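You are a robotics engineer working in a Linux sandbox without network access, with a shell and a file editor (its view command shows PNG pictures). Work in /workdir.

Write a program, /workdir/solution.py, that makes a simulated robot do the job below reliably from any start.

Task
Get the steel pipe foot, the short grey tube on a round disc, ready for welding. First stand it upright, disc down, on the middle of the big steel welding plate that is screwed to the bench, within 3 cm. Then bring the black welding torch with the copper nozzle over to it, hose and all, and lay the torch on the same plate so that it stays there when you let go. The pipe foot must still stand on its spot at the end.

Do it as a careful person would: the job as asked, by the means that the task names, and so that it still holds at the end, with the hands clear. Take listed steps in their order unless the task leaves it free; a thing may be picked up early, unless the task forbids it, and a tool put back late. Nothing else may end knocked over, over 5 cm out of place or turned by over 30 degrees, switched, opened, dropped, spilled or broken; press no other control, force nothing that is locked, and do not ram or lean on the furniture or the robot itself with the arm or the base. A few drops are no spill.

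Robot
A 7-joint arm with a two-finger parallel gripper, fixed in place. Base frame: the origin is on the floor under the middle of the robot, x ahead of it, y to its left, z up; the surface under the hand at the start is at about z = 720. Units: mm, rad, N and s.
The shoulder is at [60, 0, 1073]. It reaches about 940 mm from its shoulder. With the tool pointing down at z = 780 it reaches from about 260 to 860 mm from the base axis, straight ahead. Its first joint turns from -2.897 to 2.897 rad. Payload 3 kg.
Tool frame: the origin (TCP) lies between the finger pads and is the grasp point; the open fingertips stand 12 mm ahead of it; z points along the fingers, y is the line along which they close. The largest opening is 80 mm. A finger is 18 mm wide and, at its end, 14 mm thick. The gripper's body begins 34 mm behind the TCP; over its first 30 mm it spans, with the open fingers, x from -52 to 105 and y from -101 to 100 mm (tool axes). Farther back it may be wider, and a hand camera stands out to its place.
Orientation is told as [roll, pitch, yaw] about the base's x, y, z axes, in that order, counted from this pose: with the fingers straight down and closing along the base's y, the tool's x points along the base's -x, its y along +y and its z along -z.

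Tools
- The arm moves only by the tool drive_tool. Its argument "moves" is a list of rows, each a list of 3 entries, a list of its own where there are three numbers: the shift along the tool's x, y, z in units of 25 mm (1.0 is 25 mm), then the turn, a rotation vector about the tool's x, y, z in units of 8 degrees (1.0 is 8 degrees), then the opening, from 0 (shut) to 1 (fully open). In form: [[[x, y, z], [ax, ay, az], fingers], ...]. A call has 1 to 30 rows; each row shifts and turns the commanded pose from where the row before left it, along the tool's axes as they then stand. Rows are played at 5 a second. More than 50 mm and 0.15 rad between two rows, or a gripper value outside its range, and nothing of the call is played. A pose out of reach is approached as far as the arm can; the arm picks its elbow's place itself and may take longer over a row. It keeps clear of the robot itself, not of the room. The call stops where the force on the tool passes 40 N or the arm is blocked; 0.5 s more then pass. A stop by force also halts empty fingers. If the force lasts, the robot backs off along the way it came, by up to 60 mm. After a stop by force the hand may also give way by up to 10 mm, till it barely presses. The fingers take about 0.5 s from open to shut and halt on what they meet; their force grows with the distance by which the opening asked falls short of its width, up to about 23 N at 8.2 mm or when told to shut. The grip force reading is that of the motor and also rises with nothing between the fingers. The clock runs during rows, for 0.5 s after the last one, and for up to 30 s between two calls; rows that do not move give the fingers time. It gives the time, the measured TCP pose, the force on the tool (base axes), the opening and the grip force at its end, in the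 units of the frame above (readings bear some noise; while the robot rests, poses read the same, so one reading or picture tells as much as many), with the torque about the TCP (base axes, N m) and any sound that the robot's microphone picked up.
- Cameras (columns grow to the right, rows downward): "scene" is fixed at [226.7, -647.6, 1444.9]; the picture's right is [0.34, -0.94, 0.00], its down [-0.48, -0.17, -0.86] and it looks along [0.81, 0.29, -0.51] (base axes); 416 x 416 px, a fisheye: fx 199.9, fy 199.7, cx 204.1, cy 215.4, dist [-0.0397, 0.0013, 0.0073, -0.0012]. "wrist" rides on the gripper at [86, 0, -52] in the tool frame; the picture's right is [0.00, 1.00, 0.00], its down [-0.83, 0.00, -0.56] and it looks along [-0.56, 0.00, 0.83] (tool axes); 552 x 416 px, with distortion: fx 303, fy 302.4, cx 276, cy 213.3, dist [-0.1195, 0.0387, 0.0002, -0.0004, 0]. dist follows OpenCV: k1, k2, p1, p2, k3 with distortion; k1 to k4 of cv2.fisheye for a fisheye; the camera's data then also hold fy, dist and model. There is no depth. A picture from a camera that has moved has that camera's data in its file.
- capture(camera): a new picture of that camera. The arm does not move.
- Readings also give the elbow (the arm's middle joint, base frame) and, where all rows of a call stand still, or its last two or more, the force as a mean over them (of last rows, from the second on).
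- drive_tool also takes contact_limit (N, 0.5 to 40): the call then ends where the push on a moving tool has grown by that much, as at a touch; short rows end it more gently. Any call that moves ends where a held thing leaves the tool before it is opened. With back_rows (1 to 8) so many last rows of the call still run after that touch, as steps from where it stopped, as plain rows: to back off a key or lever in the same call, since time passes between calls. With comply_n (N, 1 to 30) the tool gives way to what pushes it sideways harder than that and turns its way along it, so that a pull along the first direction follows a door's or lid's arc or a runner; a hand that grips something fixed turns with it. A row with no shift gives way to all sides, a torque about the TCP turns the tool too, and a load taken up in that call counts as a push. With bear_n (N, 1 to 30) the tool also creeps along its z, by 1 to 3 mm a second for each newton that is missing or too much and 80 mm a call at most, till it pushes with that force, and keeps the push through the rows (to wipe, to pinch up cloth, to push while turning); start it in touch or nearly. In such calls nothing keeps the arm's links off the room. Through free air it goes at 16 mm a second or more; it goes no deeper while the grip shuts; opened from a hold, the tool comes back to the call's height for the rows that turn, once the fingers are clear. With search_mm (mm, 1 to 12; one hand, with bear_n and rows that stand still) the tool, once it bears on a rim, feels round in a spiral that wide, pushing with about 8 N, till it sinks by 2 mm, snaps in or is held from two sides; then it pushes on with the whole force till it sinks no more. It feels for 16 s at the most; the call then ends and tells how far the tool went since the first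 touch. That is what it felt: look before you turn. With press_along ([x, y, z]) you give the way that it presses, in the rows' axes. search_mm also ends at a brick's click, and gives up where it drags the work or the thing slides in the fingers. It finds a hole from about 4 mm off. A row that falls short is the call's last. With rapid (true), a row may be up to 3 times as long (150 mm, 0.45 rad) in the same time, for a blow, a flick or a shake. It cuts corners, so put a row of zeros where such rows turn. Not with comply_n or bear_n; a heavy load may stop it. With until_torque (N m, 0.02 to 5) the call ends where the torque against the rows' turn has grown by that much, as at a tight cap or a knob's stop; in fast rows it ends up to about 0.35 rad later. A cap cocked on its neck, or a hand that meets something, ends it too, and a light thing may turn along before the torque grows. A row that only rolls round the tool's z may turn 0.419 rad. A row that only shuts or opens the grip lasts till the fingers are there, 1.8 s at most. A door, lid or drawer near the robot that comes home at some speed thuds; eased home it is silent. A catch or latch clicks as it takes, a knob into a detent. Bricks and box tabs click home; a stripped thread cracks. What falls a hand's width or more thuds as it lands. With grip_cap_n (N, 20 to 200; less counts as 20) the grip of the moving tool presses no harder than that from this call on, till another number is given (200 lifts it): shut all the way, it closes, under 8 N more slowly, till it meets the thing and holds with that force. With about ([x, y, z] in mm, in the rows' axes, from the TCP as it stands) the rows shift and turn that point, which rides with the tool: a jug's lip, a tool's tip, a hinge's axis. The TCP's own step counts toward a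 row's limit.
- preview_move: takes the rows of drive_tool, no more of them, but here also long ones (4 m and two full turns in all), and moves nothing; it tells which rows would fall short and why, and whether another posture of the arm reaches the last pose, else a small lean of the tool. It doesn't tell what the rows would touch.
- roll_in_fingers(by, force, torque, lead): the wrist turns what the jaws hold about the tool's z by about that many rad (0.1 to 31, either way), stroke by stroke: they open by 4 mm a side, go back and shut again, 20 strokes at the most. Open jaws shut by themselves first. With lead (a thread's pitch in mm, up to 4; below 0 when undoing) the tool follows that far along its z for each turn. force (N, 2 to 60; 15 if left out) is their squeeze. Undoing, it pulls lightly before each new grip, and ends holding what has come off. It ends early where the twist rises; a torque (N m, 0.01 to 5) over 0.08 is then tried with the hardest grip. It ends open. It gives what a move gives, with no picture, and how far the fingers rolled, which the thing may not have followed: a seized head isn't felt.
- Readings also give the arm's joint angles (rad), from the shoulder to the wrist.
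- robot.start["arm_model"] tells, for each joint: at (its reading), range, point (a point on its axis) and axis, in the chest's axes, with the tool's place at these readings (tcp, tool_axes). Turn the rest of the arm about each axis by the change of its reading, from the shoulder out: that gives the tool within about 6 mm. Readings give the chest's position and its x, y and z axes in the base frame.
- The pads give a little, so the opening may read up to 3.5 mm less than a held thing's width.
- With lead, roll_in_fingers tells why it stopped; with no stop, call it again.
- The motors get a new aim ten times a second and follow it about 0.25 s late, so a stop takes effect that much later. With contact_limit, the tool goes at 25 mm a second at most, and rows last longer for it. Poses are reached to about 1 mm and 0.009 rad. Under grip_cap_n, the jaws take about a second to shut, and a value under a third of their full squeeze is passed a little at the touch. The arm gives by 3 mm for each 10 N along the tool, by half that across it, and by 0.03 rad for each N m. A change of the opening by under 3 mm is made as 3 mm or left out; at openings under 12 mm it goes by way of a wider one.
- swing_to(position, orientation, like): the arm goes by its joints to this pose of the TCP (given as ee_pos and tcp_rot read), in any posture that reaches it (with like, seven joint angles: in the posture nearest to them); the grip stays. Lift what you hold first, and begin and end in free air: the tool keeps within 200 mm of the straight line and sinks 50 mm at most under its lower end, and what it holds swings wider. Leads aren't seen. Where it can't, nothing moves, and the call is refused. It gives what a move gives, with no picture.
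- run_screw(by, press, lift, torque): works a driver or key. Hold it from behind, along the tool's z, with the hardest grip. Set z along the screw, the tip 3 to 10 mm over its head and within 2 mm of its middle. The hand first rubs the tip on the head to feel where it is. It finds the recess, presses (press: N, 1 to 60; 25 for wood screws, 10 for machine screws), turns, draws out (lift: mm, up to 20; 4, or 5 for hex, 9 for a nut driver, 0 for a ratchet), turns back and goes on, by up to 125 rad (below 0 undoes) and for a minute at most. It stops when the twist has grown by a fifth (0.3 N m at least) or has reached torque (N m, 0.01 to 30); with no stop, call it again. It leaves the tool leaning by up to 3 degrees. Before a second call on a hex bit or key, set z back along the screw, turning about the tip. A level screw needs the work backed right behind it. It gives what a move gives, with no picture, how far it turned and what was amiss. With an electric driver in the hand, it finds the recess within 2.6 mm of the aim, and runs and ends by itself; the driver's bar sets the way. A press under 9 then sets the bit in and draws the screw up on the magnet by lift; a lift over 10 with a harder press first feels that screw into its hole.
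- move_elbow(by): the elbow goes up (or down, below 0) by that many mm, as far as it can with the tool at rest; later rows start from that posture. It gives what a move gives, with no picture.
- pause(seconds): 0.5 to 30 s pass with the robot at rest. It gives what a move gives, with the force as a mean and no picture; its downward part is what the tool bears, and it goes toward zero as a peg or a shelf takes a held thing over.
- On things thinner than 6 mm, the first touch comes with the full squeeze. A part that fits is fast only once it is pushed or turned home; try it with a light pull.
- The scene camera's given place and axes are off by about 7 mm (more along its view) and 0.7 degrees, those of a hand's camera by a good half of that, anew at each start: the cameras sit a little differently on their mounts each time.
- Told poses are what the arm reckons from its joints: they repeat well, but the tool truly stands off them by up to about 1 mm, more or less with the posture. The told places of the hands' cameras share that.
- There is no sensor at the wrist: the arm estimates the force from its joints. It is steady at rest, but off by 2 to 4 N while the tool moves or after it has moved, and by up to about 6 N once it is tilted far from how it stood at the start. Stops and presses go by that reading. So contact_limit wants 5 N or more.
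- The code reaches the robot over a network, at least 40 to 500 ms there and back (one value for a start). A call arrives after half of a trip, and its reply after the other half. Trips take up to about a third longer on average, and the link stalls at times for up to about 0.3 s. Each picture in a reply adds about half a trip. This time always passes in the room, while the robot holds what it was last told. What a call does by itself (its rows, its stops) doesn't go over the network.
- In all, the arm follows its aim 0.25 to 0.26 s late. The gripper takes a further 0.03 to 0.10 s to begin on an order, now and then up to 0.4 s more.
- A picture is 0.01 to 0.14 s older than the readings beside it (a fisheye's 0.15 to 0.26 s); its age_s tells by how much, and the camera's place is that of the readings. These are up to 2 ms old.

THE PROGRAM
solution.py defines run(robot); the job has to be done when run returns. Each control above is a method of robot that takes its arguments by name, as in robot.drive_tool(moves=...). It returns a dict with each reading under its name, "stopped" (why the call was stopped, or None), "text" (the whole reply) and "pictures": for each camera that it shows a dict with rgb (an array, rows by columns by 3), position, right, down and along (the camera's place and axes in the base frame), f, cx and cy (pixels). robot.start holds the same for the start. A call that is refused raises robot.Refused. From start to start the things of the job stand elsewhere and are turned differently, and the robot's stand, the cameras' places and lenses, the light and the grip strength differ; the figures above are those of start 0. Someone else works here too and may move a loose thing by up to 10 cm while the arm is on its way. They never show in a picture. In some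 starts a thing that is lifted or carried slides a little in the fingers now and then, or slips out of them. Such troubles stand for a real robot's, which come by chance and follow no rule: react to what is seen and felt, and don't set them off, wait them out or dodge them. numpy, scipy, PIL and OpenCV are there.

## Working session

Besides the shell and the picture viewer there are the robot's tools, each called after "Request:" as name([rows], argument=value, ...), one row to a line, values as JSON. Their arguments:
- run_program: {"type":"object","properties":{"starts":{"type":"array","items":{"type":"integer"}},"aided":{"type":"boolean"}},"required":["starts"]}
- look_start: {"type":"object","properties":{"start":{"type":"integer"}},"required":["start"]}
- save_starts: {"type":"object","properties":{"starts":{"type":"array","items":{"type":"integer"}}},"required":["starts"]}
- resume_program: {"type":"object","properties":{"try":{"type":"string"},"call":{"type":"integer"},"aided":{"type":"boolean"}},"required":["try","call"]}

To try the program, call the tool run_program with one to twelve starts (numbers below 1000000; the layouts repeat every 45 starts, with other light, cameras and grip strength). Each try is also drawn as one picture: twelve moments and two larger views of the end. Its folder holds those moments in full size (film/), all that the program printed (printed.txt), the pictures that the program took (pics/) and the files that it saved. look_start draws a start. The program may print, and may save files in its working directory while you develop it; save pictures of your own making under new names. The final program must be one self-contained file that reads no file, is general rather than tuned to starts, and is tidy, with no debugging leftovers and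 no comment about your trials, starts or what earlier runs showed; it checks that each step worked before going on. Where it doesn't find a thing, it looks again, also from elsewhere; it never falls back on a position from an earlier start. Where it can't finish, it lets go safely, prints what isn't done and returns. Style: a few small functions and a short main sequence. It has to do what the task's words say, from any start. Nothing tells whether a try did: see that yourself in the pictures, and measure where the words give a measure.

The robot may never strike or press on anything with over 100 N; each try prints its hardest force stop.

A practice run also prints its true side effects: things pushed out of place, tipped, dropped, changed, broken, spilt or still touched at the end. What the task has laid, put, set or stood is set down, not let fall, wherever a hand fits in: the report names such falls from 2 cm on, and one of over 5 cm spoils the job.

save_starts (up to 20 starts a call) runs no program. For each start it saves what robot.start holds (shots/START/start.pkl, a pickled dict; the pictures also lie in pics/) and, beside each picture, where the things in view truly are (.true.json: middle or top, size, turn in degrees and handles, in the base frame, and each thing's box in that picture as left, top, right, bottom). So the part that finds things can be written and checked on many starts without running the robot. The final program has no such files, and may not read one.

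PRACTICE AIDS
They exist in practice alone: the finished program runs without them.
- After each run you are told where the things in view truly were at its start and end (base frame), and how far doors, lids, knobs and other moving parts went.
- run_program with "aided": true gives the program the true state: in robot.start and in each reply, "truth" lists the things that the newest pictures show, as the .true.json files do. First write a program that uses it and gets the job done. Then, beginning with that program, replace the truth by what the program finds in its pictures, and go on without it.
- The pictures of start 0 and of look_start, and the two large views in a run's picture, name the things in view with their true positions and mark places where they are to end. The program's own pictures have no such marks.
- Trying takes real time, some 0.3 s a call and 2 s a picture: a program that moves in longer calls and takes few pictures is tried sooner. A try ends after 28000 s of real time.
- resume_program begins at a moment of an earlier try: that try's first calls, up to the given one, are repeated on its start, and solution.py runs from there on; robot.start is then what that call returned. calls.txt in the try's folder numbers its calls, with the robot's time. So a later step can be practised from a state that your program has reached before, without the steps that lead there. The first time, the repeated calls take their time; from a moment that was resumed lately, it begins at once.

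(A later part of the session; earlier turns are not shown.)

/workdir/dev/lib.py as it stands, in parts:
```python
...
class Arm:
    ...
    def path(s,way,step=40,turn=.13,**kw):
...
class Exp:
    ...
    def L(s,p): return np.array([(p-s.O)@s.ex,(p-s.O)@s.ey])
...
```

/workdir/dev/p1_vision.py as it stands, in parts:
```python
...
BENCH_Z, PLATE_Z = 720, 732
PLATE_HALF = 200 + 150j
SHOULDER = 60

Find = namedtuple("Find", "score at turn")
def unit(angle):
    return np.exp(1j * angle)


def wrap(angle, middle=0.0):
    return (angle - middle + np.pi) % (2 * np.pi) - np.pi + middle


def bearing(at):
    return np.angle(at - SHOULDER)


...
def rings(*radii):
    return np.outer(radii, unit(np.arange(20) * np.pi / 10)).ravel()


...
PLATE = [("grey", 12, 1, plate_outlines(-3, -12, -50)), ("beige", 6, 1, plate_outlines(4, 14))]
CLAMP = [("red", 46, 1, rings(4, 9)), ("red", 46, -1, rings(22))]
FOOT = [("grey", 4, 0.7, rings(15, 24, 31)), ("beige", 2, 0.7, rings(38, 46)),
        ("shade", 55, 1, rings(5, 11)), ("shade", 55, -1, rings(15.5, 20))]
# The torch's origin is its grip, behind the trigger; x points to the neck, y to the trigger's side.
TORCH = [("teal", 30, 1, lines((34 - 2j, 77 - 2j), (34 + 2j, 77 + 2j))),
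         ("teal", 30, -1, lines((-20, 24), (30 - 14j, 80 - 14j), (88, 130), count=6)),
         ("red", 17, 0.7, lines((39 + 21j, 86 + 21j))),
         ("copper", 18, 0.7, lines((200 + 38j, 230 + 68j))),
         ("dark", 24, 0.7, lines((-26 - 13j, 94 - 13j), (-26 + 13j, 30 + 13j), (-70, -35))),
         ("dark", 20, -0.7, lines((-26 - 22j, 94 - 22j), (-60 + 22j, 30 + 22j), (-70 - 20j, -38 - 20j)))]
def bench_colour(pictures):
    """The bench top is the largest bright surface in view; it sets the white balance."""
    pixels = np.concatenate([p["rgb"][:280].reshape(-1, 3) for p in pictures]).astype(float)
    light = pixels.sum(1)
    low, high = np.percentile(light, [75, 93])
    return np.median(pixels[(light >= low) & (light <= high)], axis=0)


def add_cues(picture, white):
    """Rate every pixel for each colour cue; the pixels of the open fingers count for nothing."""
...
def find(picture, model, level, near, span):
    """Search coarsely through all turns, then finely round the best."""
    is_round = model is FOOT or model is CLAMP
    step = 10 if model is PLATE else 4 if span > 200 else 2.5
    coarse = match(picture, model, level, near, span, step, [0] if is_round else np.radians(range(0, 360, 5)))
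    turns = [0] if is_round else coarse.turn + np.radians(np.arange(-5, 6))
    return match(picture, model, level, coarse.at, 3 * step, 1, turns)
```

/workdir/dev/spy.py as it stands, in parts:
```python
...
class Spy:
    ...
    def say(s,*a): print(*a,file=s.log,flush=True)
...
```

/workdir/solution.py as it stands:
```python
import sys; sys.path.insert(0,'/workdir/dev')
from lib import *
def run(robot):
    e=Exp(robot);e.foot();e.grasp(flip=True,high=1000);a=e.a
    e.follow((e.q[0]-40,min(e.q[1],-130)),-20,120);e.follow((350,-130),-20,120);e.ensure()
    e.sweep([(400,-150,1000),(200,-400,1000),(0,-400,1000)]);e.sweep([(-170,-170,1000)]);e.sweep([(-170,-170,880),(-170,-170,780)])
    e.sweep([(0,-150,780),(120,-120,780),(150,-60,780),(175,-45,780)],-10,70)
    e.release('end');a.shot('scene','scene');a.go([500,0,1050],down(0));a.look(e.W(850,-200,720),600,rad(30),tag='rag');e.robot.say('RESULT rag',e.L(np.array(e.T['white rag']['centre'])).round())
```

View /workdir/dev/t.png

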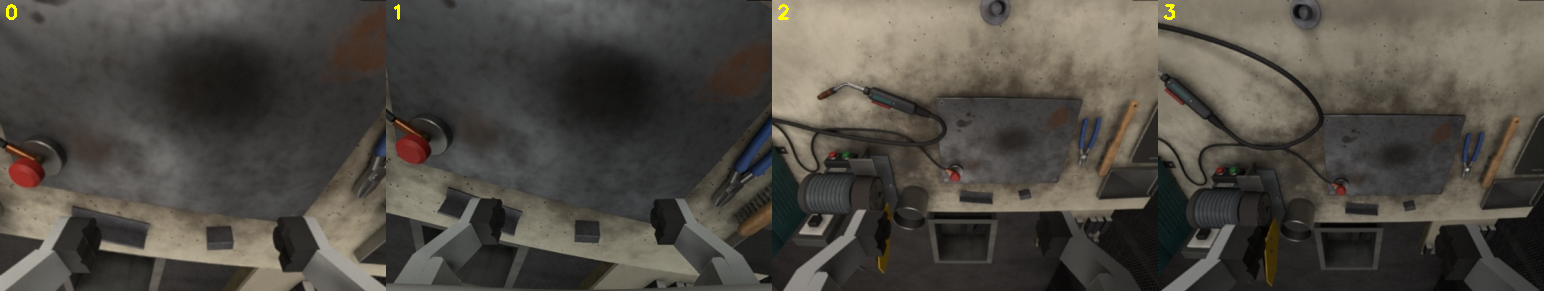

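```bash
cd /workdir/dev; python3 - <<'E'
s=open('p1_vision.py').read()
s=s.replace('''FOOT = [("grey", 4, 0.7, rings(15, 24, 31)), ("beige", 2, 0.7, rings(38, 46)),
        ("shade", 55, 1, rings(5, 11)), ("shade", 55, -1, rings(15.5, 20))]''','''FOOT = [("grey", 4, 0.7, rings(15, 24, 31)), ("beige", 2, 0.7, rings(38, 46)),
        ("shade", 55, 1, rings(5, 11)), ("shade", 55, -1, rings(15.5, 20))]
FOOT_AFAR = [(cue, height, weight * (0.4 if cue == "shade" else 2), points) for cue, height, weight, points in FOOT]''')
s=s.replace("is_round = model is FOOT or model is CLAMP","is_round = model is not PLATE and model is not TORCH")
open('p1_vision.py','w').write(s)
E
cat > p2_motion.py <<'E'


# ---------------------------------------------------------------- moving

class Slipped(Exception):
    """The held thing has left the fingers."""


def tool_axes(yaw, pitch, roll):
    return Rotation.from_euler("xyz", [roll, pitch, yaw]) * Rotation.from_euler("y", np.pi)


def wrist_yaw(yaw, at):
    """The same yaw, counted so that it lies within the wrist's range at that place."""
    return wrap(yaw, bearing(at) + np.pi / 4)


class Hand:
    def __init__(self, robot):
        self.robot, self.opening, self.idle_loads = robot, 1.0, []
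        self.read(robot.start)

    def read(self, state):
        x, y, self.z = state["ee_pos"]
        self.roll, self.pitch, yaw = state["tcp_rot"]
        self.at = x + 1j * y
        self.yaw = wrist_yaw(yaw, self.at)
        self.gap, self.stopped = state["finger_gap"], state.get("stopped")
        load = np.array([*state["ft_force"][:2], state["torque"][2]])
        if self.opening == 1 and self.z > 830 and not self.stopped:
            self.idle_loads.append(load)
        fx, fy, self.twist = load - np.mean(self.idle_loads or [0], axis=0)
        self.pull = fx + 1j * fy

    def move(self, at, z, yaw, pitch=0.0, roll=0.0, speed=200, **options):
        """Go straight to a pose; False if the move was stopped on the way."""
        start = np.array([self.at.real, self.at.imag, self.z, self.yaw, self.pitch, self.roll])
        change = np.array([at.real, at.imag, z, yaw, pitch, roll]) - start
        count = int(max(np.linalg.norm(change[:3]) * 5 / speed, abs(change[3:]).sum() / 0.12)) + 1
        axes = [tool_axes(*(start + change * k / count)[3:]) for k in range(count + 1)]
        rows = [[(a.inv().apply(change[:3]) / count / 25).tolist(),
                 ((a.inv() * b).as_rotvec(degrees=True) / 8).tolist(), self.opening]
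                for a, b in zip(axes, axes[1:])]
        for first in range(0, count, 30):
            self.read(self.robot.drive_tool(moves=rows[first:first + 30], **options))
            if self.stopped:
                return False
        return True

    def move_z(self, z, **options):
        return self.move(self.at, z, self.yaw, self.pitch, self.roll, **options)

    def set_fingers(self, opening):
        self.opening = opening
        self.read(self.robot.drive_tool(moves=[[[0, 0, 0], [0, 0, 0], opening]]))

    def check_hold(self):
        if self.gap < 20:
            raise Slipped

    def let_go(self):
        self.set_fingers(1.0)
        self.move_z(max(self.z, 880), speed=120)

    def hover(self, target, distance, tilt, yaw):
        """Bring the camera to this distance from a place on the bench, tilted from the vertical."""
        pitch = np.radians(26) - tilt
        lens = tool_axes(yaw, pitch, 0).apply([86, 0, -52])
        at = target - distance * np.sin(tilt) * unit(yaw) - complex(*lens[:2])
        z = BENCH_Z + distance * np.cos(tilt) - lens[2]
        yaw = wrist_yaw(yaw, at)
        if abs(at - self.at) > 150 or abs(yaw - self.yaw) > 0.8:
            if self.z < TRAVEL_Z - 10:
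                self.move_z(TRAVEL_Z)
            self.move(at, max(z, TRAVEL_Z), yaw, pitch)
        if abs(at - self.at) + abs(z - self.z) + 100 * abs(yaw - self.yaw) + 100 * abs(pitch - self.pitch) > 8:
            self.move(at, z, yaw, pitch)


# ---------------------------------------------------------------- finding the things

class Bench:
    """What is known of the bench. Its own frame has the plate's middle as origin and y away from the robot."""

    def __init__(self, hand):
        self.hand, self.white, self.middle, self.axis = hand, None, None, 1
        self.overview = []

    def local(self, at):
        return (at - self.middle) / self.axis

    def world(self, place):
        return self.middle + place * self.axis

    def inset(self, at):
        """How far a place lies inside the plate's edges."""
        place = self.local(at)
        return np.minimum(PLATE_HALF.real - abs(place.real), PLATE_HALF.imag - abs(place.imag))

    def level(self, at):
        return PLATE_Z if self.inset(at) > 0 else BENCH_Z

    def picture(self):
        raw = self.hand.robot.capture(camera="wrist")["pictures"]["wrist"]
        return raw if self.white is None else add_cues(raw, self.white)

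    def survey(self, bearings=(50, 10, -30), radius=600):
        """Take overlapping pictures of everything within reach."""
        shots = []
        for angle in np.radians(bearings):
            self.hand.hover(SHOULDER + radius * unit(angle), 600, np.radians(25), angle)
            shots.append((self.picture(), SHOULDER + radius * unit(angle)))
        if self.white is None:
            self.white = bench_colour([picture for picture, _ in shots])
        self.overview = [(add_cues(picture, self.white), middle) for picture, middle in shots]

    def candidates(self, model, fresh):
        """Likely places of a thing, best first, from one survey after another."""
        for bearings, radius in (((50, 10, -30), 600), ((-50, -10, 30, 70), 680)):
            if fresh or not self.overview:
                self.survey(bearings, radius)
            finds = [find(picture, model, BENCH_Z, middle, 420) for picture, middle in self.overview]
            finds = [f for f in finds if 250 < abs(f.at - SHOULDER) < 920]
            yield from sorted(finds, key=lambda f: -f.score)[:2]
            fresh = True

    def find_plate(self):
        for guess in self.candidates(PLATE, False):
            self.hand.hover(guess.at, 450, np.radians(22), bearing(guess.at))
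            picture = self.picture()
            plate = find(picture, PLATE, BENCH_Z, guess.at, 120)
            log("plate", plate)
            if plate.score > 1.5:
                self.middle, self.axis = plate.at, unit(plate.turn)
                if self.local(SHOULDER).imag > 0:
                    self.axis = -self.axis
                clamp = find(picture, CLAMP, PLATE_Z, plate.at, 190)
                self.obstacles = [(self.middle, 34)] + [(clamp.at, 30)] * (clamp.score > 0.4)
                log("clamp", clamp, self.local(clamp.at))
                return True
        return False

    def glance(self, model, near, span=130):
        """Find the foot or the torch near a place from where the camera is now."""
        picture = self.picture()
        seen = find(picture, model, self.level(near), near, span)
        if self.level(seen.at) != self.level(near):
            seen = find(picture, model, self.level(seen.at), seen.at, 30)
        log("glance", "torch" if model is TORCH else "foot", seen)
        return seen if seen.score > 1.55 else None

    def inspect(self, model, guess):
        """Look closely, following the thing until it lies where the camera is aimed."""
        for _ in range(3):
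            if model is TORCH:
                target = guess.at + 60 * unit(guess.turn) - 50 * unit(bearing(guess.at))
                self.hand.hover(target, 330, np.radians(8), torch_yaw(guess))
            else:
                self.hand.hover(guess.at, 260, np.radians(26), bearing(guess.at))
            seen = self.glance(model, guess.at, 190)
            if seen is None or (abs(seen.at - guess.at) < 40 and abs(wrap(seen.turn - guess.turn)) < 0.6):
                return seen
            guess = seen
        return seen

    def locate(self, model, guess):
        """Look where the thing is thought to be; failing that, search the whole bench."""
        seen = guess and self.inspect(model, guess)
        if not seen:
            for hint in self.candidates(FOOT_AFAR if model is FOOT else model, fresh=guess is not None):
                seen = self.inspect(model, hint)
                if seen:
                    break
        return seen


def pick(hand, bench, model, seen, grip_pose):
    """Close in on a thing, make sure that it is still there, and grip it."""
    at, z, *angles = grip_pose
    hand.move(at, z + 130, *angles)
    hand.move(at, z + 55, *angles, speed=100)
    again = bench.glance(model, seen.at, 40)
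    if not again or abs(again.at - seen.at) > 16 or abs(wrap(again.turn - seen.turn)) > 0.2:
        return False
    hand.move(at, z, *angles, contact_limit=10)
    if hand.z > z + 14:
        return False
    hand.set_fingers(0.0)
    return 28 < hand.gap < 48


# ---------------------------------------------------------------- the pipe foot

def stand_foot(hand, bench, guess):
    """Carry the foot to the plate's middle. The hand leans outward, for reach."""
    lean = np.radians(-18)
    for _ in range(ATTEMPTS):
        foot = bench.locate(FOOT, guess)
        if not foot:
            return None
        if abs(foot.at - bench.middle) < 16:
            return foot
        guess = foot
        if pick(hand, bench, FOOT, foot, (foot.at, bench.level(foot.at) + 36, bearing(foot.at), lean)):
            if hand.move_z(806, speed=100):
                hand.move(bench.middle, 806, bearing(bench.middle), lean, speed=120)
            if hand.gap > 20:
                hand.move_z(BENCH_Z + 30, contact_limit=7)
            guess = foot._replace(at=hand.at)
        hand.let_go()
    return None


# ---------------------------------------------------------------- the torch

# Discs (place, radius) in the torch's frame: its outline with the first stretch of hose, and the open hand.
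TORCH_DISCS = ([(x, 17) for x in range(-15, 90, 20)] + [(45 + 17j, 9), (80 + 17j, 9), (110, 10), (135, 7)]
               + [(162 + k * (1 + 1j), 11) for k in range(0, 80, 18)] + [(-45, 12), (-70, 10), (-95, 12), (-125, 20)])
HAND_DISCS = [(47j, 12), (-47j, 12)] + [(1j * y, 8) for y in range(-75, 76, 25)]
TORCH_MIDDLE = 82 + 30j
CARRY_Z = 815


def torch_yaw(torch):
    """Of the two ways round that the hand can grip the torch, the one that leaves the wrist most room."""
    middle = bearing(torch.at) + np.pi / 4
    return middle + wrap(2 * (torch.turn - middle)) / 2


def torch_grip(bench, torch):
    """The grip pose: leaning outward for reach, and away from the machines behind the torch."""
    yaw = torch_yaw(torch)
    lean = np.radians(8) * unit(bearing(torch.at) - yaw)
    z = bench.level(torch.at) + 17
    if bench.local(torch.at).imag < -110 and abs(torch.at - SHOULDER) < 770 or bench.inset(torch.at) > -30:
        return torch.at, z, yaw, -lean.real, 0.0
    side = np.sign((bench.axis / unit(yaw)).real)
    return torch.at - 14j * side * unit(yaw), z + 3, yaw, -lean.real, side * np.radians(9)


def torch_margin(bench, at, turn):
    """How safely the torch lies on the plate: the room that its middle and its handle have to spare."""
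    middle = bench.local(at + TORCH_MIDDLE * unit(turn))
    return np.minimum.reduce([150 - abs(middle.real), 128 - abs(middle.imag), bench.inset(at) - 20,
                              150 - abs(bench.local(at + 27 * unit(turn)).real)])


def berth(bench, turn, home):
    """Where to lay a torch so turned: well on the plate, clear of foot and clamp, and near where it came from."""
    at = bench.world(np.arange(-180, 181, 3)[:, None] + 1j * np.arange(-135, 136, 3)).ravel()
    clearance = np.min([abs(at + place * unit(turn) - obstacle) - radius - size
                        for place, radius in TORCH_DISCS + HAND_DISCS for obstacle, size in bench.obstacles], axis=0)
    overhang = np.minimum(bench.inset(at + (237 + 72j) * unit(turn)), 0)
    merit = (np.minimum(clearance, 24) + np.minimum(clearance, 6) + np.minimum(torch_margin(bench, at, turn), 12)
             + 0.05 * overhang - 0.1 * abs(at - home) - 3 * np.maximum(abs(at - SHOULDER) - 795, 0))
    log("berth", round(np.degrees(wrap(turn - np.angle(bench.axis) - np.pi))), bench.local(at[merit.argmax()]), "clear", clearance[merit.argmax()], "margin", torch_margin(bench, at, turn)[merit.argmax()], quiet=True)
    return at[merit.argmax()]


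class Tow:
    """Carries the gripped torch and lets it turn the way its hose wants it."""

    def __init__(self, hand, bench, torch, home):
        self.hand, self.bench, self.home = hand, bench, home
        self.offset = np.pi * np.round((hand.yaw - torch.turn) / np.pi)
        self.pitch = hand.pitch
        self.side = np.sign(bench.local(home).real)

    @property
    def turn(self):
        return self.hand.yaw - self.offset

    @property
    def drag(self):
        """How hard the hose pulls the torch back along the bench."""
        return (self.hand.pull / self.bench.axis).real * self.side

    def step(self, at, z, give=1.1):
        hand = self.hand
        hand.move(at, z, hand.yaw + np.clip(give * hand.twist, -0.3, 0.3), self.pitch, speed=120)
        log("step", self.bench.local(hand.at), round(hand.z), "t", round(np.degrees(wrap(self.turn - np.angle(self.bench.axis) - np.pi))), "drag", self.drag, "twist", hand.twist, "gap", hand.gap, quiet=True)
        hand.check_hold()

    def go(self, aim, z, limit=25):
        """Go in short steps to aim(turn); False where the hose holds back harder than the limit."""
        for _ in range(25):
            way, rise = aim(self.turn) - self.hand.at, z - self.hand.z
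            share = min(1, 60 / max(np.hypot(abs(way), rise), 1))
            self.step(self.hand.at + way * share, self.hand.z + rise * share)
            if self.drag > limit:
                return False
            if share == 1:
                break
        return True

    def lane(self, x):
        """An aim along the bench that keeps torch and hand in front of the machines."""
        def aim(turn):
            depth = max(((place * unit(turn) / self.bench.axis).imag for place, _ in TORCH_DISCS))
            return self.bench.world(x * self.side - 1j * (max(depth, 100) + 30))
        return aim

    def to_berth(self, limit=25):
        if not self.go(lambda turn: berth(self.bench, turn, self.home), CARRY_Z, limit):
            return False
        for give in (0.8, 0.5):
            self.step(self.hand.at, CARRY_Z - 15, give)
        self.step(berth(self.bench, self.turn, self.home), CARRY_Z - 15, 0)
        return True

    def draw_slack(self, beyond):
        """Swing the hose forward through the air, over what lies on the bench, and draw it past the plate."""
        here = self.hand.at
        self.go(lambda turn: here, 1000)
        for x, y, z in ((200, -400, 1000), (0, -400, 1000), (-beyond, -220, CARRY_Z), (100, -170, CARRY_Z)):
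            self.go(lambda turn: self.bench.world(x * self.side + 1j * y), z)

    def bring(self, tries):
        """Bring the torch over its berth, with slack in the hose if it holds back."""
        self.hand.move_z(CARRY_Z - 25, speed=60)
        self.hand.check_hold()
        x = self.bench.local(self.hand.at).real * self.side
        easy = tries == 0
        if x > 260:
            self.go(self.lane(x - 30), CARRY_Z - 25)
            easy = easy and self.go(self.lane(230), CARRY_Z - 15, 4.5)
        easy = easy and self.to_berth(4.5) and self.drag < 2.5
        log("easy", easy, self.drag, self.bench.local(self.hand.at))
        if not easy:
            self.draw_slack(100 if tries < 2 else 170)
            self.to_berth()


def lay_torch(hand, bench):
    guess = home = None
    tries = 0
    for _ in range(ATTEMPTS):
        torch = bench.locate(TORCH, guess)
        if not torch:
            return False
        margin = torch_margin(bench, torch.at, torch.turn)
        log("margin", margin)
        if margin > (0 if tries < 3 else -25):
            hand.robot.pause(seconds=3)
            later = bench.glance(TORCH, torch.at)
            if later and abs(later.at - torch.at) < 4:
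                return True
            guess = later or torch
            continue
        guess, home = torch, home or torch.at
        if pick(hand, bench, TORCH, torch, torch_grip(bench, torch)):
            tow = Tow(hand, bench, torch, home)
            try:
                tow.bring(tries)
                hand.move_z(BENCH_Z + 15, contact_limit=9)
                tries += 1
                log("laid", bench.local(hand.at), hand.z, "t", round(np.degrees(wrap(tow.turn - np.angle(bench.axis) - np.pi))), tow.drag, hand.twist, hand.gap)
            except Slipped:
                log("slipped", bench.local(hand.at), hand.z)
            guess = Find(0, hand.at, tow.turn)
        hand.let_go()
    return False


def run(robot):
    hand = Hand(robot)
    bench = Bench(hand)
    if not bench.find_plate():
        print("Not done: the welding plate was not found; foot and torch are untouched.")
        return
    foot = stand_foot(hand, bench, None)
    if not foot:
        print("Not done: the pipe foot is not on the plate's middle, and the torch was not brought.")
    elif not lay_torch(hand, bench):
        print("Not done: the torch does not lie on the plate.")
    elif not stand_foot(hand, bench, foot):
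        print("Not done: the pipe foot has left the plate's middle.")
    hand.move_z(max(hand.z, TRAVEL_Z))
E
sed -i 's/^SHOULDER = 60$/SHOULDER = 60\nTRAVEL_Z = 980\nATTEMPTS = 12/' p1_vision.py
cat > p3_dev.py <<'E'


# ---- dev hooks
import sys; sys.path.insert(0,'/workdir/dev')
from hooks import log, wrap_run
run = wrap_run(run, globals())
E
cat > hooks.py <<'E'
import numpy as np, json
from spy import Spy
S={}
def truth(T):
    o={}
    if 'welding plate' in T: P=T['welding plate'];e=np.exp(1j*np.radians(P['yaw']));o['plate']=(complex(*P['top'][:2])+e*(10+10j),np.angle(e),720)
    if 'steel pipe foot' in T: f=T['steel pipe foot'];o['foot']=(complex(*f['centre'][:2]),0,f['centre'][2]-27)
    if 'welding torch' in T: t=T['welding torch'];e=np.exp(1j*np.radians(t['yaw']));o['torch']=(complex(*t['handles'][0][:2])+27*e,np.angle(-e),t['handles'][0][2]-15)
    return o
def fmt(x):
    if isinstance(x,(complex,np.complexfloating)): return f"({x.real:.0f},{x.imag:.0f})"
    if isinstance(x,(float,np.floating)): return f"{x:.2f}" if abs(x)<1 else f"{x:.1f}" if abs(x)<50 else f"{x:.0f}"
    if hasattr(x,'score'): return f"s{x.score:.2f}"
    return str(x)
def state():
    T=S['r'].T;tr=truth(T)
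    if len(tr)<3: return ''
    O,b,_=tr['plate'];L=lambda p:(p-O)/np.exp(1j*b);at,turn,z=tr['torch'];t=T['welding torch']
    return f"[grip {fmt(L(at))} z{z:.0f} t{(t['yaw']-np.degrees(b)+180)%360-180:.0f} tilt{t['tilt']} centre {fmt(L(complex(*t['centre'][:2])))} foot {fmt(L(tr['foot'][0]))} tilt{T['steel pipe foot']['tilt']}]"
def log(*a,quiet=False):
    r=S['r'];out=[fmt(x) for x in a];tr=truth(r.T)
    name=a[1] if a[0]=='glance' else a[0]
    if name in tr and hasattr(a[-1],'score'):
        at,turn,z=tr[name];f=a[-1];d=(f.at-at)/np.exp(1j*turn);k=2 if name=='plate' else 1
        out.append(f"err{fmt(d)}"+('' if name=='foot' else f"{np.degrees(np.angle(np.exp(1j*k*(f.turn-turn)))/k):.0f}"))
    if a[0] in('margin','laid','slipped'): out.append(state())
    r.say('DETAIL' if quiet else 'RESULT',*out)
def wrap_run(run,G):
    def go(robot):
        S['r']=r=Spy(robot);run(r);r.say('RESULT END',state())
        if G.get('RAG',True):
            try:
                h=G['Hand'](type('R',(),dict(start=r.pause(seconds=2),drive_tool=r.drive_tool))());O,b,_=truth(r.T)['plate'];at=O+np.exp(1j*b)*(720-200j)
                h.move_z(1050);h.hover(at,750,np.radians(32),G['bearing'](at));r.tag='rag';r.capture(camera='wrist')
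            except Exception as e: r.say('RESULT hook',repr(e))
    return go
E
cat > build <<'E'
#!/bin/bash
cd /workdir/dev; cat p1_vision.py p2_motion.py p3_dev.py > ../solution.py; python3 -c "import ast;ast.parse(open('/workdir/solution.py').read())"
E
chmod +x build; ./build; python3 -c "
import sys;sys.path.insert(0,'/workdir');import solution as s,numpy as np
print(s.tool_axes(0,0,0).as_matrix().round(2)); print(s.tool_axes(0,0,.2).as_matrix()[:,2].round(2))"
```

```text
[[-1.  0.  0.]
 [ 0.  1.  0.]
 [-0.  0. -1.]]
[ 0.    0.2  -0.98]
```

Request:
run_program(starts=[0,1,133], aided=true)

```text
start 0: the program ran to its end; ended at 89 s after 59 calls; force stops 0; side effects: none; picture: runs/016_start0/film.png
truly, at the start (base frame, mm): steel pipe foot middle [412.0, 350.0, 747.0], turned -67.0 degrees; welding plate top [502.0, 630.0, 732.0], turned -45.0 degrees; welding torch middle [796.0, 180.0, 735.0], turned 145.0 degrees; torch hose middle [717.0, -84.0, 718.0]; torch trigger middle [774.0, 184.0, 735.0], slid to -0.0 (shut 0.0, open 5.0)
truly, at the end (base frame, mm): steel pipe foot middle [517.0, 628.0, 759.0], turned -58.0 degrees; welding plate top [502.0, 630.0, 732.0], turned -45.0 degrees; welding torch middle [546.0, 567.0, 747.0], turned -148.0 degrees; torch trigger middle [533.0, 549.0, 747.0], slid to -0.0 (shut 0.0, open 5.0); earth magnet middle [689.0, 582.0, 755.0], turned -70.0 degrees; steel lug middle [594.0, 835.0, 735.0], turned -30.0 degrees; pliers middle [335.0, 799.0, 728.0], turned 50.0 degrees; angle iron offcut middle [724.0, 725.0, 735.0], turned -51.0 degrees; wire brush middle [261.0, 849.0, 740.0], turned 45.0 degrees; quench pot middle [891.0, 573.0, 773.0], turned -45.0 degrees
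truly, parts that move: torch trigger slides from 0 (shut) to 5 (open) mm: -0 at the start, -0 to -0 on the way, -0 at the end; bench grinder start button slides from 0 (shut) to 5 (open) mm: -0 at the start, -0 to -0 on the way, -0 at the end; drive wheel turns from 0 (shut) to 360 (open) degrees: 0 at the start, 0 to 0 on the way, 0 at the end; bench grinder stop button slides from 0 (shut) to 5 (open) mm: -0 at the start, -0 to -0 on the way, -0 at the end

start 1: the program ran to its end; ended at 354 s after 205 calls; force stops 0; side effects: white rag on the floor; picture: runs/016_start1/film.png
truly, at the start (base frame, mm): steel pipe foot middle [475.0, -86.0, 747.0], turned 86.0 degrees; welding plate top [750.0, 90.0, 732.0], turned -90.0 degrees; welding torch middle [458.0, -373.0, 735.0], turned -7.0 degrees; torch trigger middle [479.0, -367.0, 735.0], slid to -0.0 (shut 0.0, open 5.0); earth magnet middle [848.0, -76.0, 755.0], turned -115.0 degrees
truly, at the end (base frame, mm): steel pipe foot middle [763.0, 80.0, 759.0], turned 114.0 degrees; welding plate top [750.0, 90.0, 732.0], turned -90.0 degrees; welding torch middle [629.0, -49.0, 747.0], turned -62.0 degrees; torch trigger middle [646.0, -63.0, 747.0], slid to -0.0 (shut 0.0, open 5.0); earth magnet middle [848.0, -76.0, 755.0], turned -115.0 degrees; steel lug middle [960.0, 170.0, 735.0], turned -75.0 degrees; pliers middle [752.0, 327.0, 728.0], turned 5.0 degrees; angle iron offcut middle [975.0, 0.0, 735.0], turned -96.0 degrees; wire brush middle [735.0, 415.0, 740.0], turned 0.0 degrees; drive wheel middle [850.0, -315.0, 850.0], turned to 0.0 degrees (shut 0.0, open 360.0); quench pot middle [985.0, -225.0, 773.0], turned -90.0 degrees
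truly, parts that move: torch trigger slides from 0 (shut) to 5 (open) mm: -0 at the start, -0 to -0 on the way, -0 at the end; drive wheel turns from 0 (shut) to 360 (open) degrees: 0 at the start, 0 to 0 on the way, 0 at the end; bench grinder start button slides from 0 (shut) to 5 (open) mm: -0 at the start, -0 to -0 on the way, -0 at the end; bench grinder stop button slides from 0 (shut) to 5 (open) mm: -0 at the start, -0 to -0 on the way, -0 at the end; bench scale tare button slides from 0 (shut) to 2 (open) mm: -0 at the start, -0 to -0 on the way, -0 at the end

start 133: the program ran to its end; ended at 298 s after 190 calls; force stops 0; side effects: none; picture: runs/016_start133/film.png
truly, at the start (base frame, mm): steel pipe foot middle [437.0, 385.0, 747.0], turned 156.0 degrees; welding plate top [573.0, 630.0, 732.0], turned -45.0 degrees; welding torch middle [668.0, 90.0, 735.0], turned -18.0 degrees; torch trigger middle [690.0, 92.0, 735.0], slid to -0.0 (shut 0.0, open 5.0)
truly, at the end (base frame, mm): steel pipe foot middle [587.0, 631.0, 759.0], turned 172.0 degrees; welding plate top [573.0, 630.0, 732.0], turned -45.0 degrees; welding torch middle [558.0, 496.0, 747.0], turned -55.0 degrees; torch trigger middle [577.0, 485.0, 747.0], slid to -0.0 (shut 0.0, open 5.0); earth magnet middle [759.0, 582.0, 755.0], turned -70.0 degrees; steel lug middle [664.0, 835.0, 735.0], turned -30.0 degrees; pliers middle [406.0, 799.0, 728.0], turned 50.0 degrees; angle iron offcut middle [795.0, 725.0, 735.0], turned -51.0 degrees; wire brush middle [332.0, 849.0, 740.0], turned 45.0 degrees; drive wheel middle [930.0, 414.0, 850.0], turned to 0.0 degrees (shut 0.0, open 360.0)
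truly, parts that move: torch trigger slides from 0 (shut) to 5 (open) mm: -0 at the start, -0 to -0 on the way, -0 at the end; drive wheel turns from 0 (shut) to 360 (open) degrees: 0 at the start, 0 to 0 on the way, 0 at the end; bench grinder start button slides from 0 (shut) to 5 (open) mm: -0 at the start, -0 to -0 on the way, -0 at the end; bench scale tare button slides from 0 (shut) to 2 (open) mm: -0 at the start, -0 to -0 on the way, -0 at the end
```

```bash
cd /workdir/dev; cat > res <<'E'
#!/bin/bash
for s in "$@"; do d=$(ls -d /workdir/runs/*_start$s | sort -V | tail -1); echo "== $s"; grep RESULT $d/log.txt | sed 's/RESULT //;s/  */ /g;s/glance //' | tr '\n' ';'; echo; done
E
./res 0 1 133
```

```text
== 0
plate s1.79 err(-0,5)-0;clamp s0.95 (150,81);foot s3.09 err(7,3);foot s2.44 err(8,4);foot s2.47 err(6,3);torch s2.34 err(-11,-1)3;margin -360 [grip (447,-163) z720 t-170 tilt0 centre (516,-120) foot (2,-1) tilt0];torch s2.21 err(-12,-0)1;easy True 0.64 (73,-117);laid (72,-117) 749 t -99 1.2 -0.15 33.9 [grip (73,-100) z732 t-99 tilt0 centre (56,-21) foot (2,-1) tilt0];torch s2.77 err(0,-2)1;margin 20.6 [grip (77,-104) z732 t-103 tilt0 centre (66,-23) foot (2,-1) tilt0];torch s2.76 err(1,-2)1;foot s2.44 err(7,4);END [grip (77,-104) z732 t-103 tilt0 centre (66,-23) foot (2,-1) tilt0];hook TypeError('Spy.__getattr__.<locals>.g() takes 0 positional arguments but 1 was given');
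== 1
plate s1.77 err(2,-0)-1;clamp s0.94 (152,82);foot s3.18 err(-4,-3);foot s1.26 err(-30,21);foot s3.15 err(-4,-2);foot s3.13 err(-4,-2);foot s2.51 err(-5,-1);foot s2.56 err(-2,-5);torch s3.06 err(-2,1)1;margin -308 [grip (432,-223) z720 t83 tilt0 centre (453,-302) foot (0,3) tilt0];torch s2.34 err(-3,1)1;easy False 5.3 (231,-130);laid (160,-39) 749 t 39 4.4 0.06 34.0 [grip (157,-43) z732 t38 tilt0 centre (115,-113) foot (0,3) tilt0];torch s2.66 err(-4,1)-1;margin -21.8 [grip (190,-46) z732 t40 tilt0 centre (151,-117) foot (0,3) tilt0];torch s1.91 err(-5,3)-1;easy False 2.6 (192,-41);slipped (190,-40) 1005 [grip (347,-205) z721 t85 tilt2 centre (371,-283) foot (0,3) tilt0];torch s0.83 err(-173,-275)142;torch s3.08 err(-3,3)-1;margin -323 [grip (421,-224) z721 t103 tilt3 centre (467,-292) foot (0,3) tilt0];torch s2.34 err(-4,3)-0;easy False -1.2 (396,-155);laid (161,-51) 749 t 27 2.0 -0.01 34.0 [grip (157,-55) z732 t26 tilt0 centre (102,-115) foot (0,3) tilt0];torch s2.32 err(-1,-2)0;torch s2.68 err(-5,5)-1;margin -140 [grip (302,-110) z720 t45 tilt0 centre (270,-185) foot (0,3) tilt0];torch s2.01 err(-5,3)2;easy False 1.8 (290,-131);laid (162,-56) 752 t 21 1.2 0.18 34.0 [grip (158,-61) z732 t20 tilt0 centre (97,-114) foot (0,3) tilt0];torch s2.65 err(-5,0)-1;margin -11.7 [grip (182,-69) z732 t28 tilt0 centre (129,-131) foot (0,3) tilt0];torch s2.67 err(-5,1)-1;foot s2.41 err(-1,-5);END [grip (182,-69) z732 t28 tilt0 centre (129,-131) foot (0,3) tilt0];hook TypeError('Spy.__getattr__.<locals>.g() takes 0 positional arguments but 1 was given');
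== 133
plate s1.77 err(-1,-1)-0;clamp s0.95 (150,78);foot s3.02 err(-1,-1);foot s1.12 err(-32,107);foot s3.20 err(-2,-2);foot s3.08 err(-1,-2);foot s2.47 err(-1,-2);foot s2.41 err(-1,-2);torch s3.02 err(-3,-1)0;margin -323 [grip (493,-264) z720 t27 tilt0 centre (439,-325) foot (-1,1) tilt0];torch s2.26 err(-7,-3)-1;slipped (498,-261) 783 [grip (492,-263) z720 t25 tilt0 centre (437,-323) foot (-1,1) tilt0];torch s3.01 err(-4,1)0;margin -323 [grip (492,-263) z720 t25 tilt0 centre (437,-323) foot (-1,1) tilt0];torch s2.27 err(-6,-2)0;slipped (497,-260) 790 [grip (490,-264) z720 t22 tilt0 centre (431,-320) foot (-1,1) tilt0];torch s2.98 err(-5,0)-1;margin -321 [grip (490,-264) z720 t22 tilt0 centre (431,-320) foot (-1,1) tilt0];torch s2.28 err(-7,-2)-2;easy False 6.1 (231,-131);laid (118,-117) 749 t -20 3.0 0.39 34.0 [grip (112,-116) z732 t-20 tilt0 centre (31,-117) foot (-1,1) tilt0];torch s2.53 err(-10,0)1;torch s2.78 err(-6,2)-1;margin -59 [grip (230,-137) z732 t-9 tilt2 centre (150,-154) foot (-1,1) tilt0];torch s1.90 err(8,-2)2;easy False 1.4 (236,-138);laid (162,-99) 744 t -9 2.6 0.05 34.0 [grip (156,-100) z741 t-9 tilt6 centre (77,-117) foot (-1,1) tilt0];torch s2.77 err(-7,4)-1;margin -12.9 [grip (182,-106) z732 t-11 tilt0 centre (101,-121) foot (-1,1) tilt0];torch s1.98 err(-9,-2)4;easy False 2.4 (190,-109);laid (162,-100) 750 t -10 -0.01 -0.07 34.0 [grip (154,-100) z732 t-10 tilt0 centre (73,-116) foot (-1,1) tilt0];torch s2.79 err(-9,2)0;margin 10.7 [grip (154,-100) z732 t-10 tilt0 centre (74,-115) foot (-1,1) tilt0];torch s2.80 err(-9,2)-1;foot s2.36 err(-0,-2);END [grip (154,-100) z732 t-10 tilt0 centre (74,-115) foot (-1,1) tilt0];hook TypeError('Spy.__getattr__.<locals>.g() takes 0 positional arguments but 1 was given');
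```

```bash
cd /workdir/dev; cat p1_vision.py
```

```text
"""Stand the pipe foot on the middle of the welding plate, then lay the torch beside it.

Places in the horizontal plane are complex numbers (x + iy, mm); angles are in rad.
"""
from collections import namedtuple

import cv2
import numpy as np
from scipy.spatial.transform import Rotation

BENCH_Z, PLATE_Z = 720, 732
PLATE_HALF = 200 + 150j
SHOULDER = 60
TRAVEL_Z = 980
ATTEMPTS = 12

Find = namedtuple("Find", "score at turn")


def unit(angle):
    return np.exp(1j * angle)


def wrap(angle, middle=0.0):
    return (angle - middle + np.pi) % (2 * np.pi) - np.pi + middle


def bearing(at):
    return np.angle(at - SHOULDER)


# ---------------------------------------------------------------- seeing

def lines(*ends, count=10):
    return np.concatenate([np.linspace(a, b, count) for a, b in ends])


def rings(*radii):
    return np.outer(radii, unit(np.arange(20) * np.pi / 10)).ravel()


def plate_outlines(*offsets):
    corners = [PLATE_HALF + d + 1j * d for d in offsets]
    return lines(*[(s * c, k * c.conjugate()) for c in corners for s in (1, -1) for k in (1, -1)], count=7)


# A model lists (colour cue, height above the support, weight, points seen from above).
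PLATE = [("grey", 12, 1, plate_outlines(-3, -12, -50)), ("beige", 6, 1, plate_outlines(4, 14))]
CLAMP = [("red", 46, 1, rings(4, 9)), ("red", 46, -1, rings(22))]
FOOT = [("grey", 4, 0.7, rings(15, 24, 31)), ("beige", 2, 0.7, rings(38, 46)),
        ("shade", 55, 1, rings(5, 11)), ("shade", 55, -1, rings(15.5, 20))]
FOOT_AFAR = [(cue, height, weight * (0.4 if cue == "shade" else 2), points) for cue, height, weight, points in FOOT]
# The torch's origin is its grip, behind the trigger; x points to the neck, y to the trigger's side.
TORCH = [("teal", 30, 1, lines((34 - 2j, 77 - 2j), (34 + 2j, 77 + 2j))),
         ("teal", 30, -1, lines((-20, 24), (30 - 14j, 80 - 14j), (88, 130), count=6)),
         ("red", 17, 0.7, lines((39 + 21j, 86 + 21j))),
         ("copper", 18, 0.7, lines((200 + 38j, 230 + 68j))),
         ("dark", 24, 0.7, lines((-26 - 13j, 94 - 13j), (-26 + 13j, 30 + 13j), (-70, -35))),
         ("dark", 20, -0.7, lines((-26 - 22j, 94 - 22j), (-60 + 22j, 30 + 22j), (-70 - 20j, -38 - 20j)))]


def bench_colour(pictures):
    """The bench top is the largest bright surface in view; it sets the white balance."""
    pixels = np.concatenate([p["rgb"][:280].reshape(-1, 3) for p in pictures]).astype(float)
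    light = pixels.sum(1)
    low, high = np.percentile(light, [75, 93])
    return np.median(pixels[(light >= low) & (light <= high)], axis=0)


def add_cues(picture, white):
    """Rate every pixel for each colour cue; the pixels of the open fingers count for nothing."""
    rgb = cv2.GaussianBlur(picture["rgb"].astype(np.float32), (0, 0), 0.8)
    r, g, b = np.moveaxis(np.log(rgb / white + 0.04), -1, 0)
    shade = -(r + g + b) / 3

    def ramp(value, low, high):
        return np.clip((value - low) / (high - low), 0, 1)

    grey = ramp(b - r, 0.03, 0.11)
    cues = dict(shade=shade, dark=ramp(shade, 0.3, 1.1), grey=grey, beige=1 - grey,
                teal=ramp(np.minimum(g, b) - r, 0.12, 0.3), red=ramp(r - g, 0.25, 0.55),
                copper=ramp(r - b, 0.2, 0.45))
    rows, columns = np.indices(shade.shape)
    clear = (rows < 285) | (abs(columns - picture["cx"]) < 95)
    return {**picture, **{name: (cue * clear).astype(np.float32) for name, cue in cues.items()}}


def top_view(picture, cue, places, z):
    """The cue as it is seen at these places of the horizontal plane at height z."""
    points = np.stack([places.real, places.imag, np.full(places.shape, z)], -1) - picture["position"]
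    x, y, depth = (points @ np.array(picture[axis]) for axis in ("right", "down", "along"))
    x, y = x / np.maximum(depth, 1), y / np.maximum(depth, 1)
    r2 = x * x + y * y
    bend = 1 + picture["dist"][0] * r2 + picture["dist"][1] * r2 * r2
    u = np.where((depth > 1) & (r2 < 2), picture["cx"] + picture["f"] * x * bend, -9)
    v = np.clip(picture["cy"] + picture["fy"] * y * bend, -9, 9999)
    return cv2.remap(picture[cue], u.astype(np.float32), v.astype(np.float32), cv2.INTER_LINEAR)


def match(picture, model, level, near, span, step, turns):
    """The model's best place within span of near, and its best turn."""
    half = int(span / step)
    rim = int(max(abs(points).max() for *_, points in model) / step) + 1
    axis = step * np.arange(-half - rim, half + rim + 1)
    places = near + axis[:, None] + 1j * axis
    views = [top_view(picture, cue, places, level + height) * (weight / len(points))
             for cue, height, weight, points in model]
    finds = []
    for turn in turns:
        score = np.zeros((2 * half + 1,) * 2, np.float32)
        for view, (*_, points) in zip(views, model):
            for cell in np.round(points * unit(turn) / step) + rim + 1j * rim:
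                score += view[int(cell.real):, int(cell.imag):][:len(score), :len(score)]
        i, j = np.unravel_index(score.argmax(), score.shape)
        finds.append(Find(float(score[i, j]), places[i + rim, j + rim], turn))
    return max(finds, key=lambda f: f.score)


def find(picture, model, level, near, span):
    """Search coarsely through all turns, then finely round the best."""
    is_round = model is not PLATE and model is not TORCH
    step = 10 if model is PLATE else 4 if span > 200 else 2.5
    coarse = match(picture, model, level, near, span, step, [0] if is_round else np.radians(range(0, 360, 5)))
    turns = [0] if is_round else coarse.turn + np.radians(np.arange(-5, 6))
    return match(picture, model, level, coarse.at, 3 * step, 1, turns)
```

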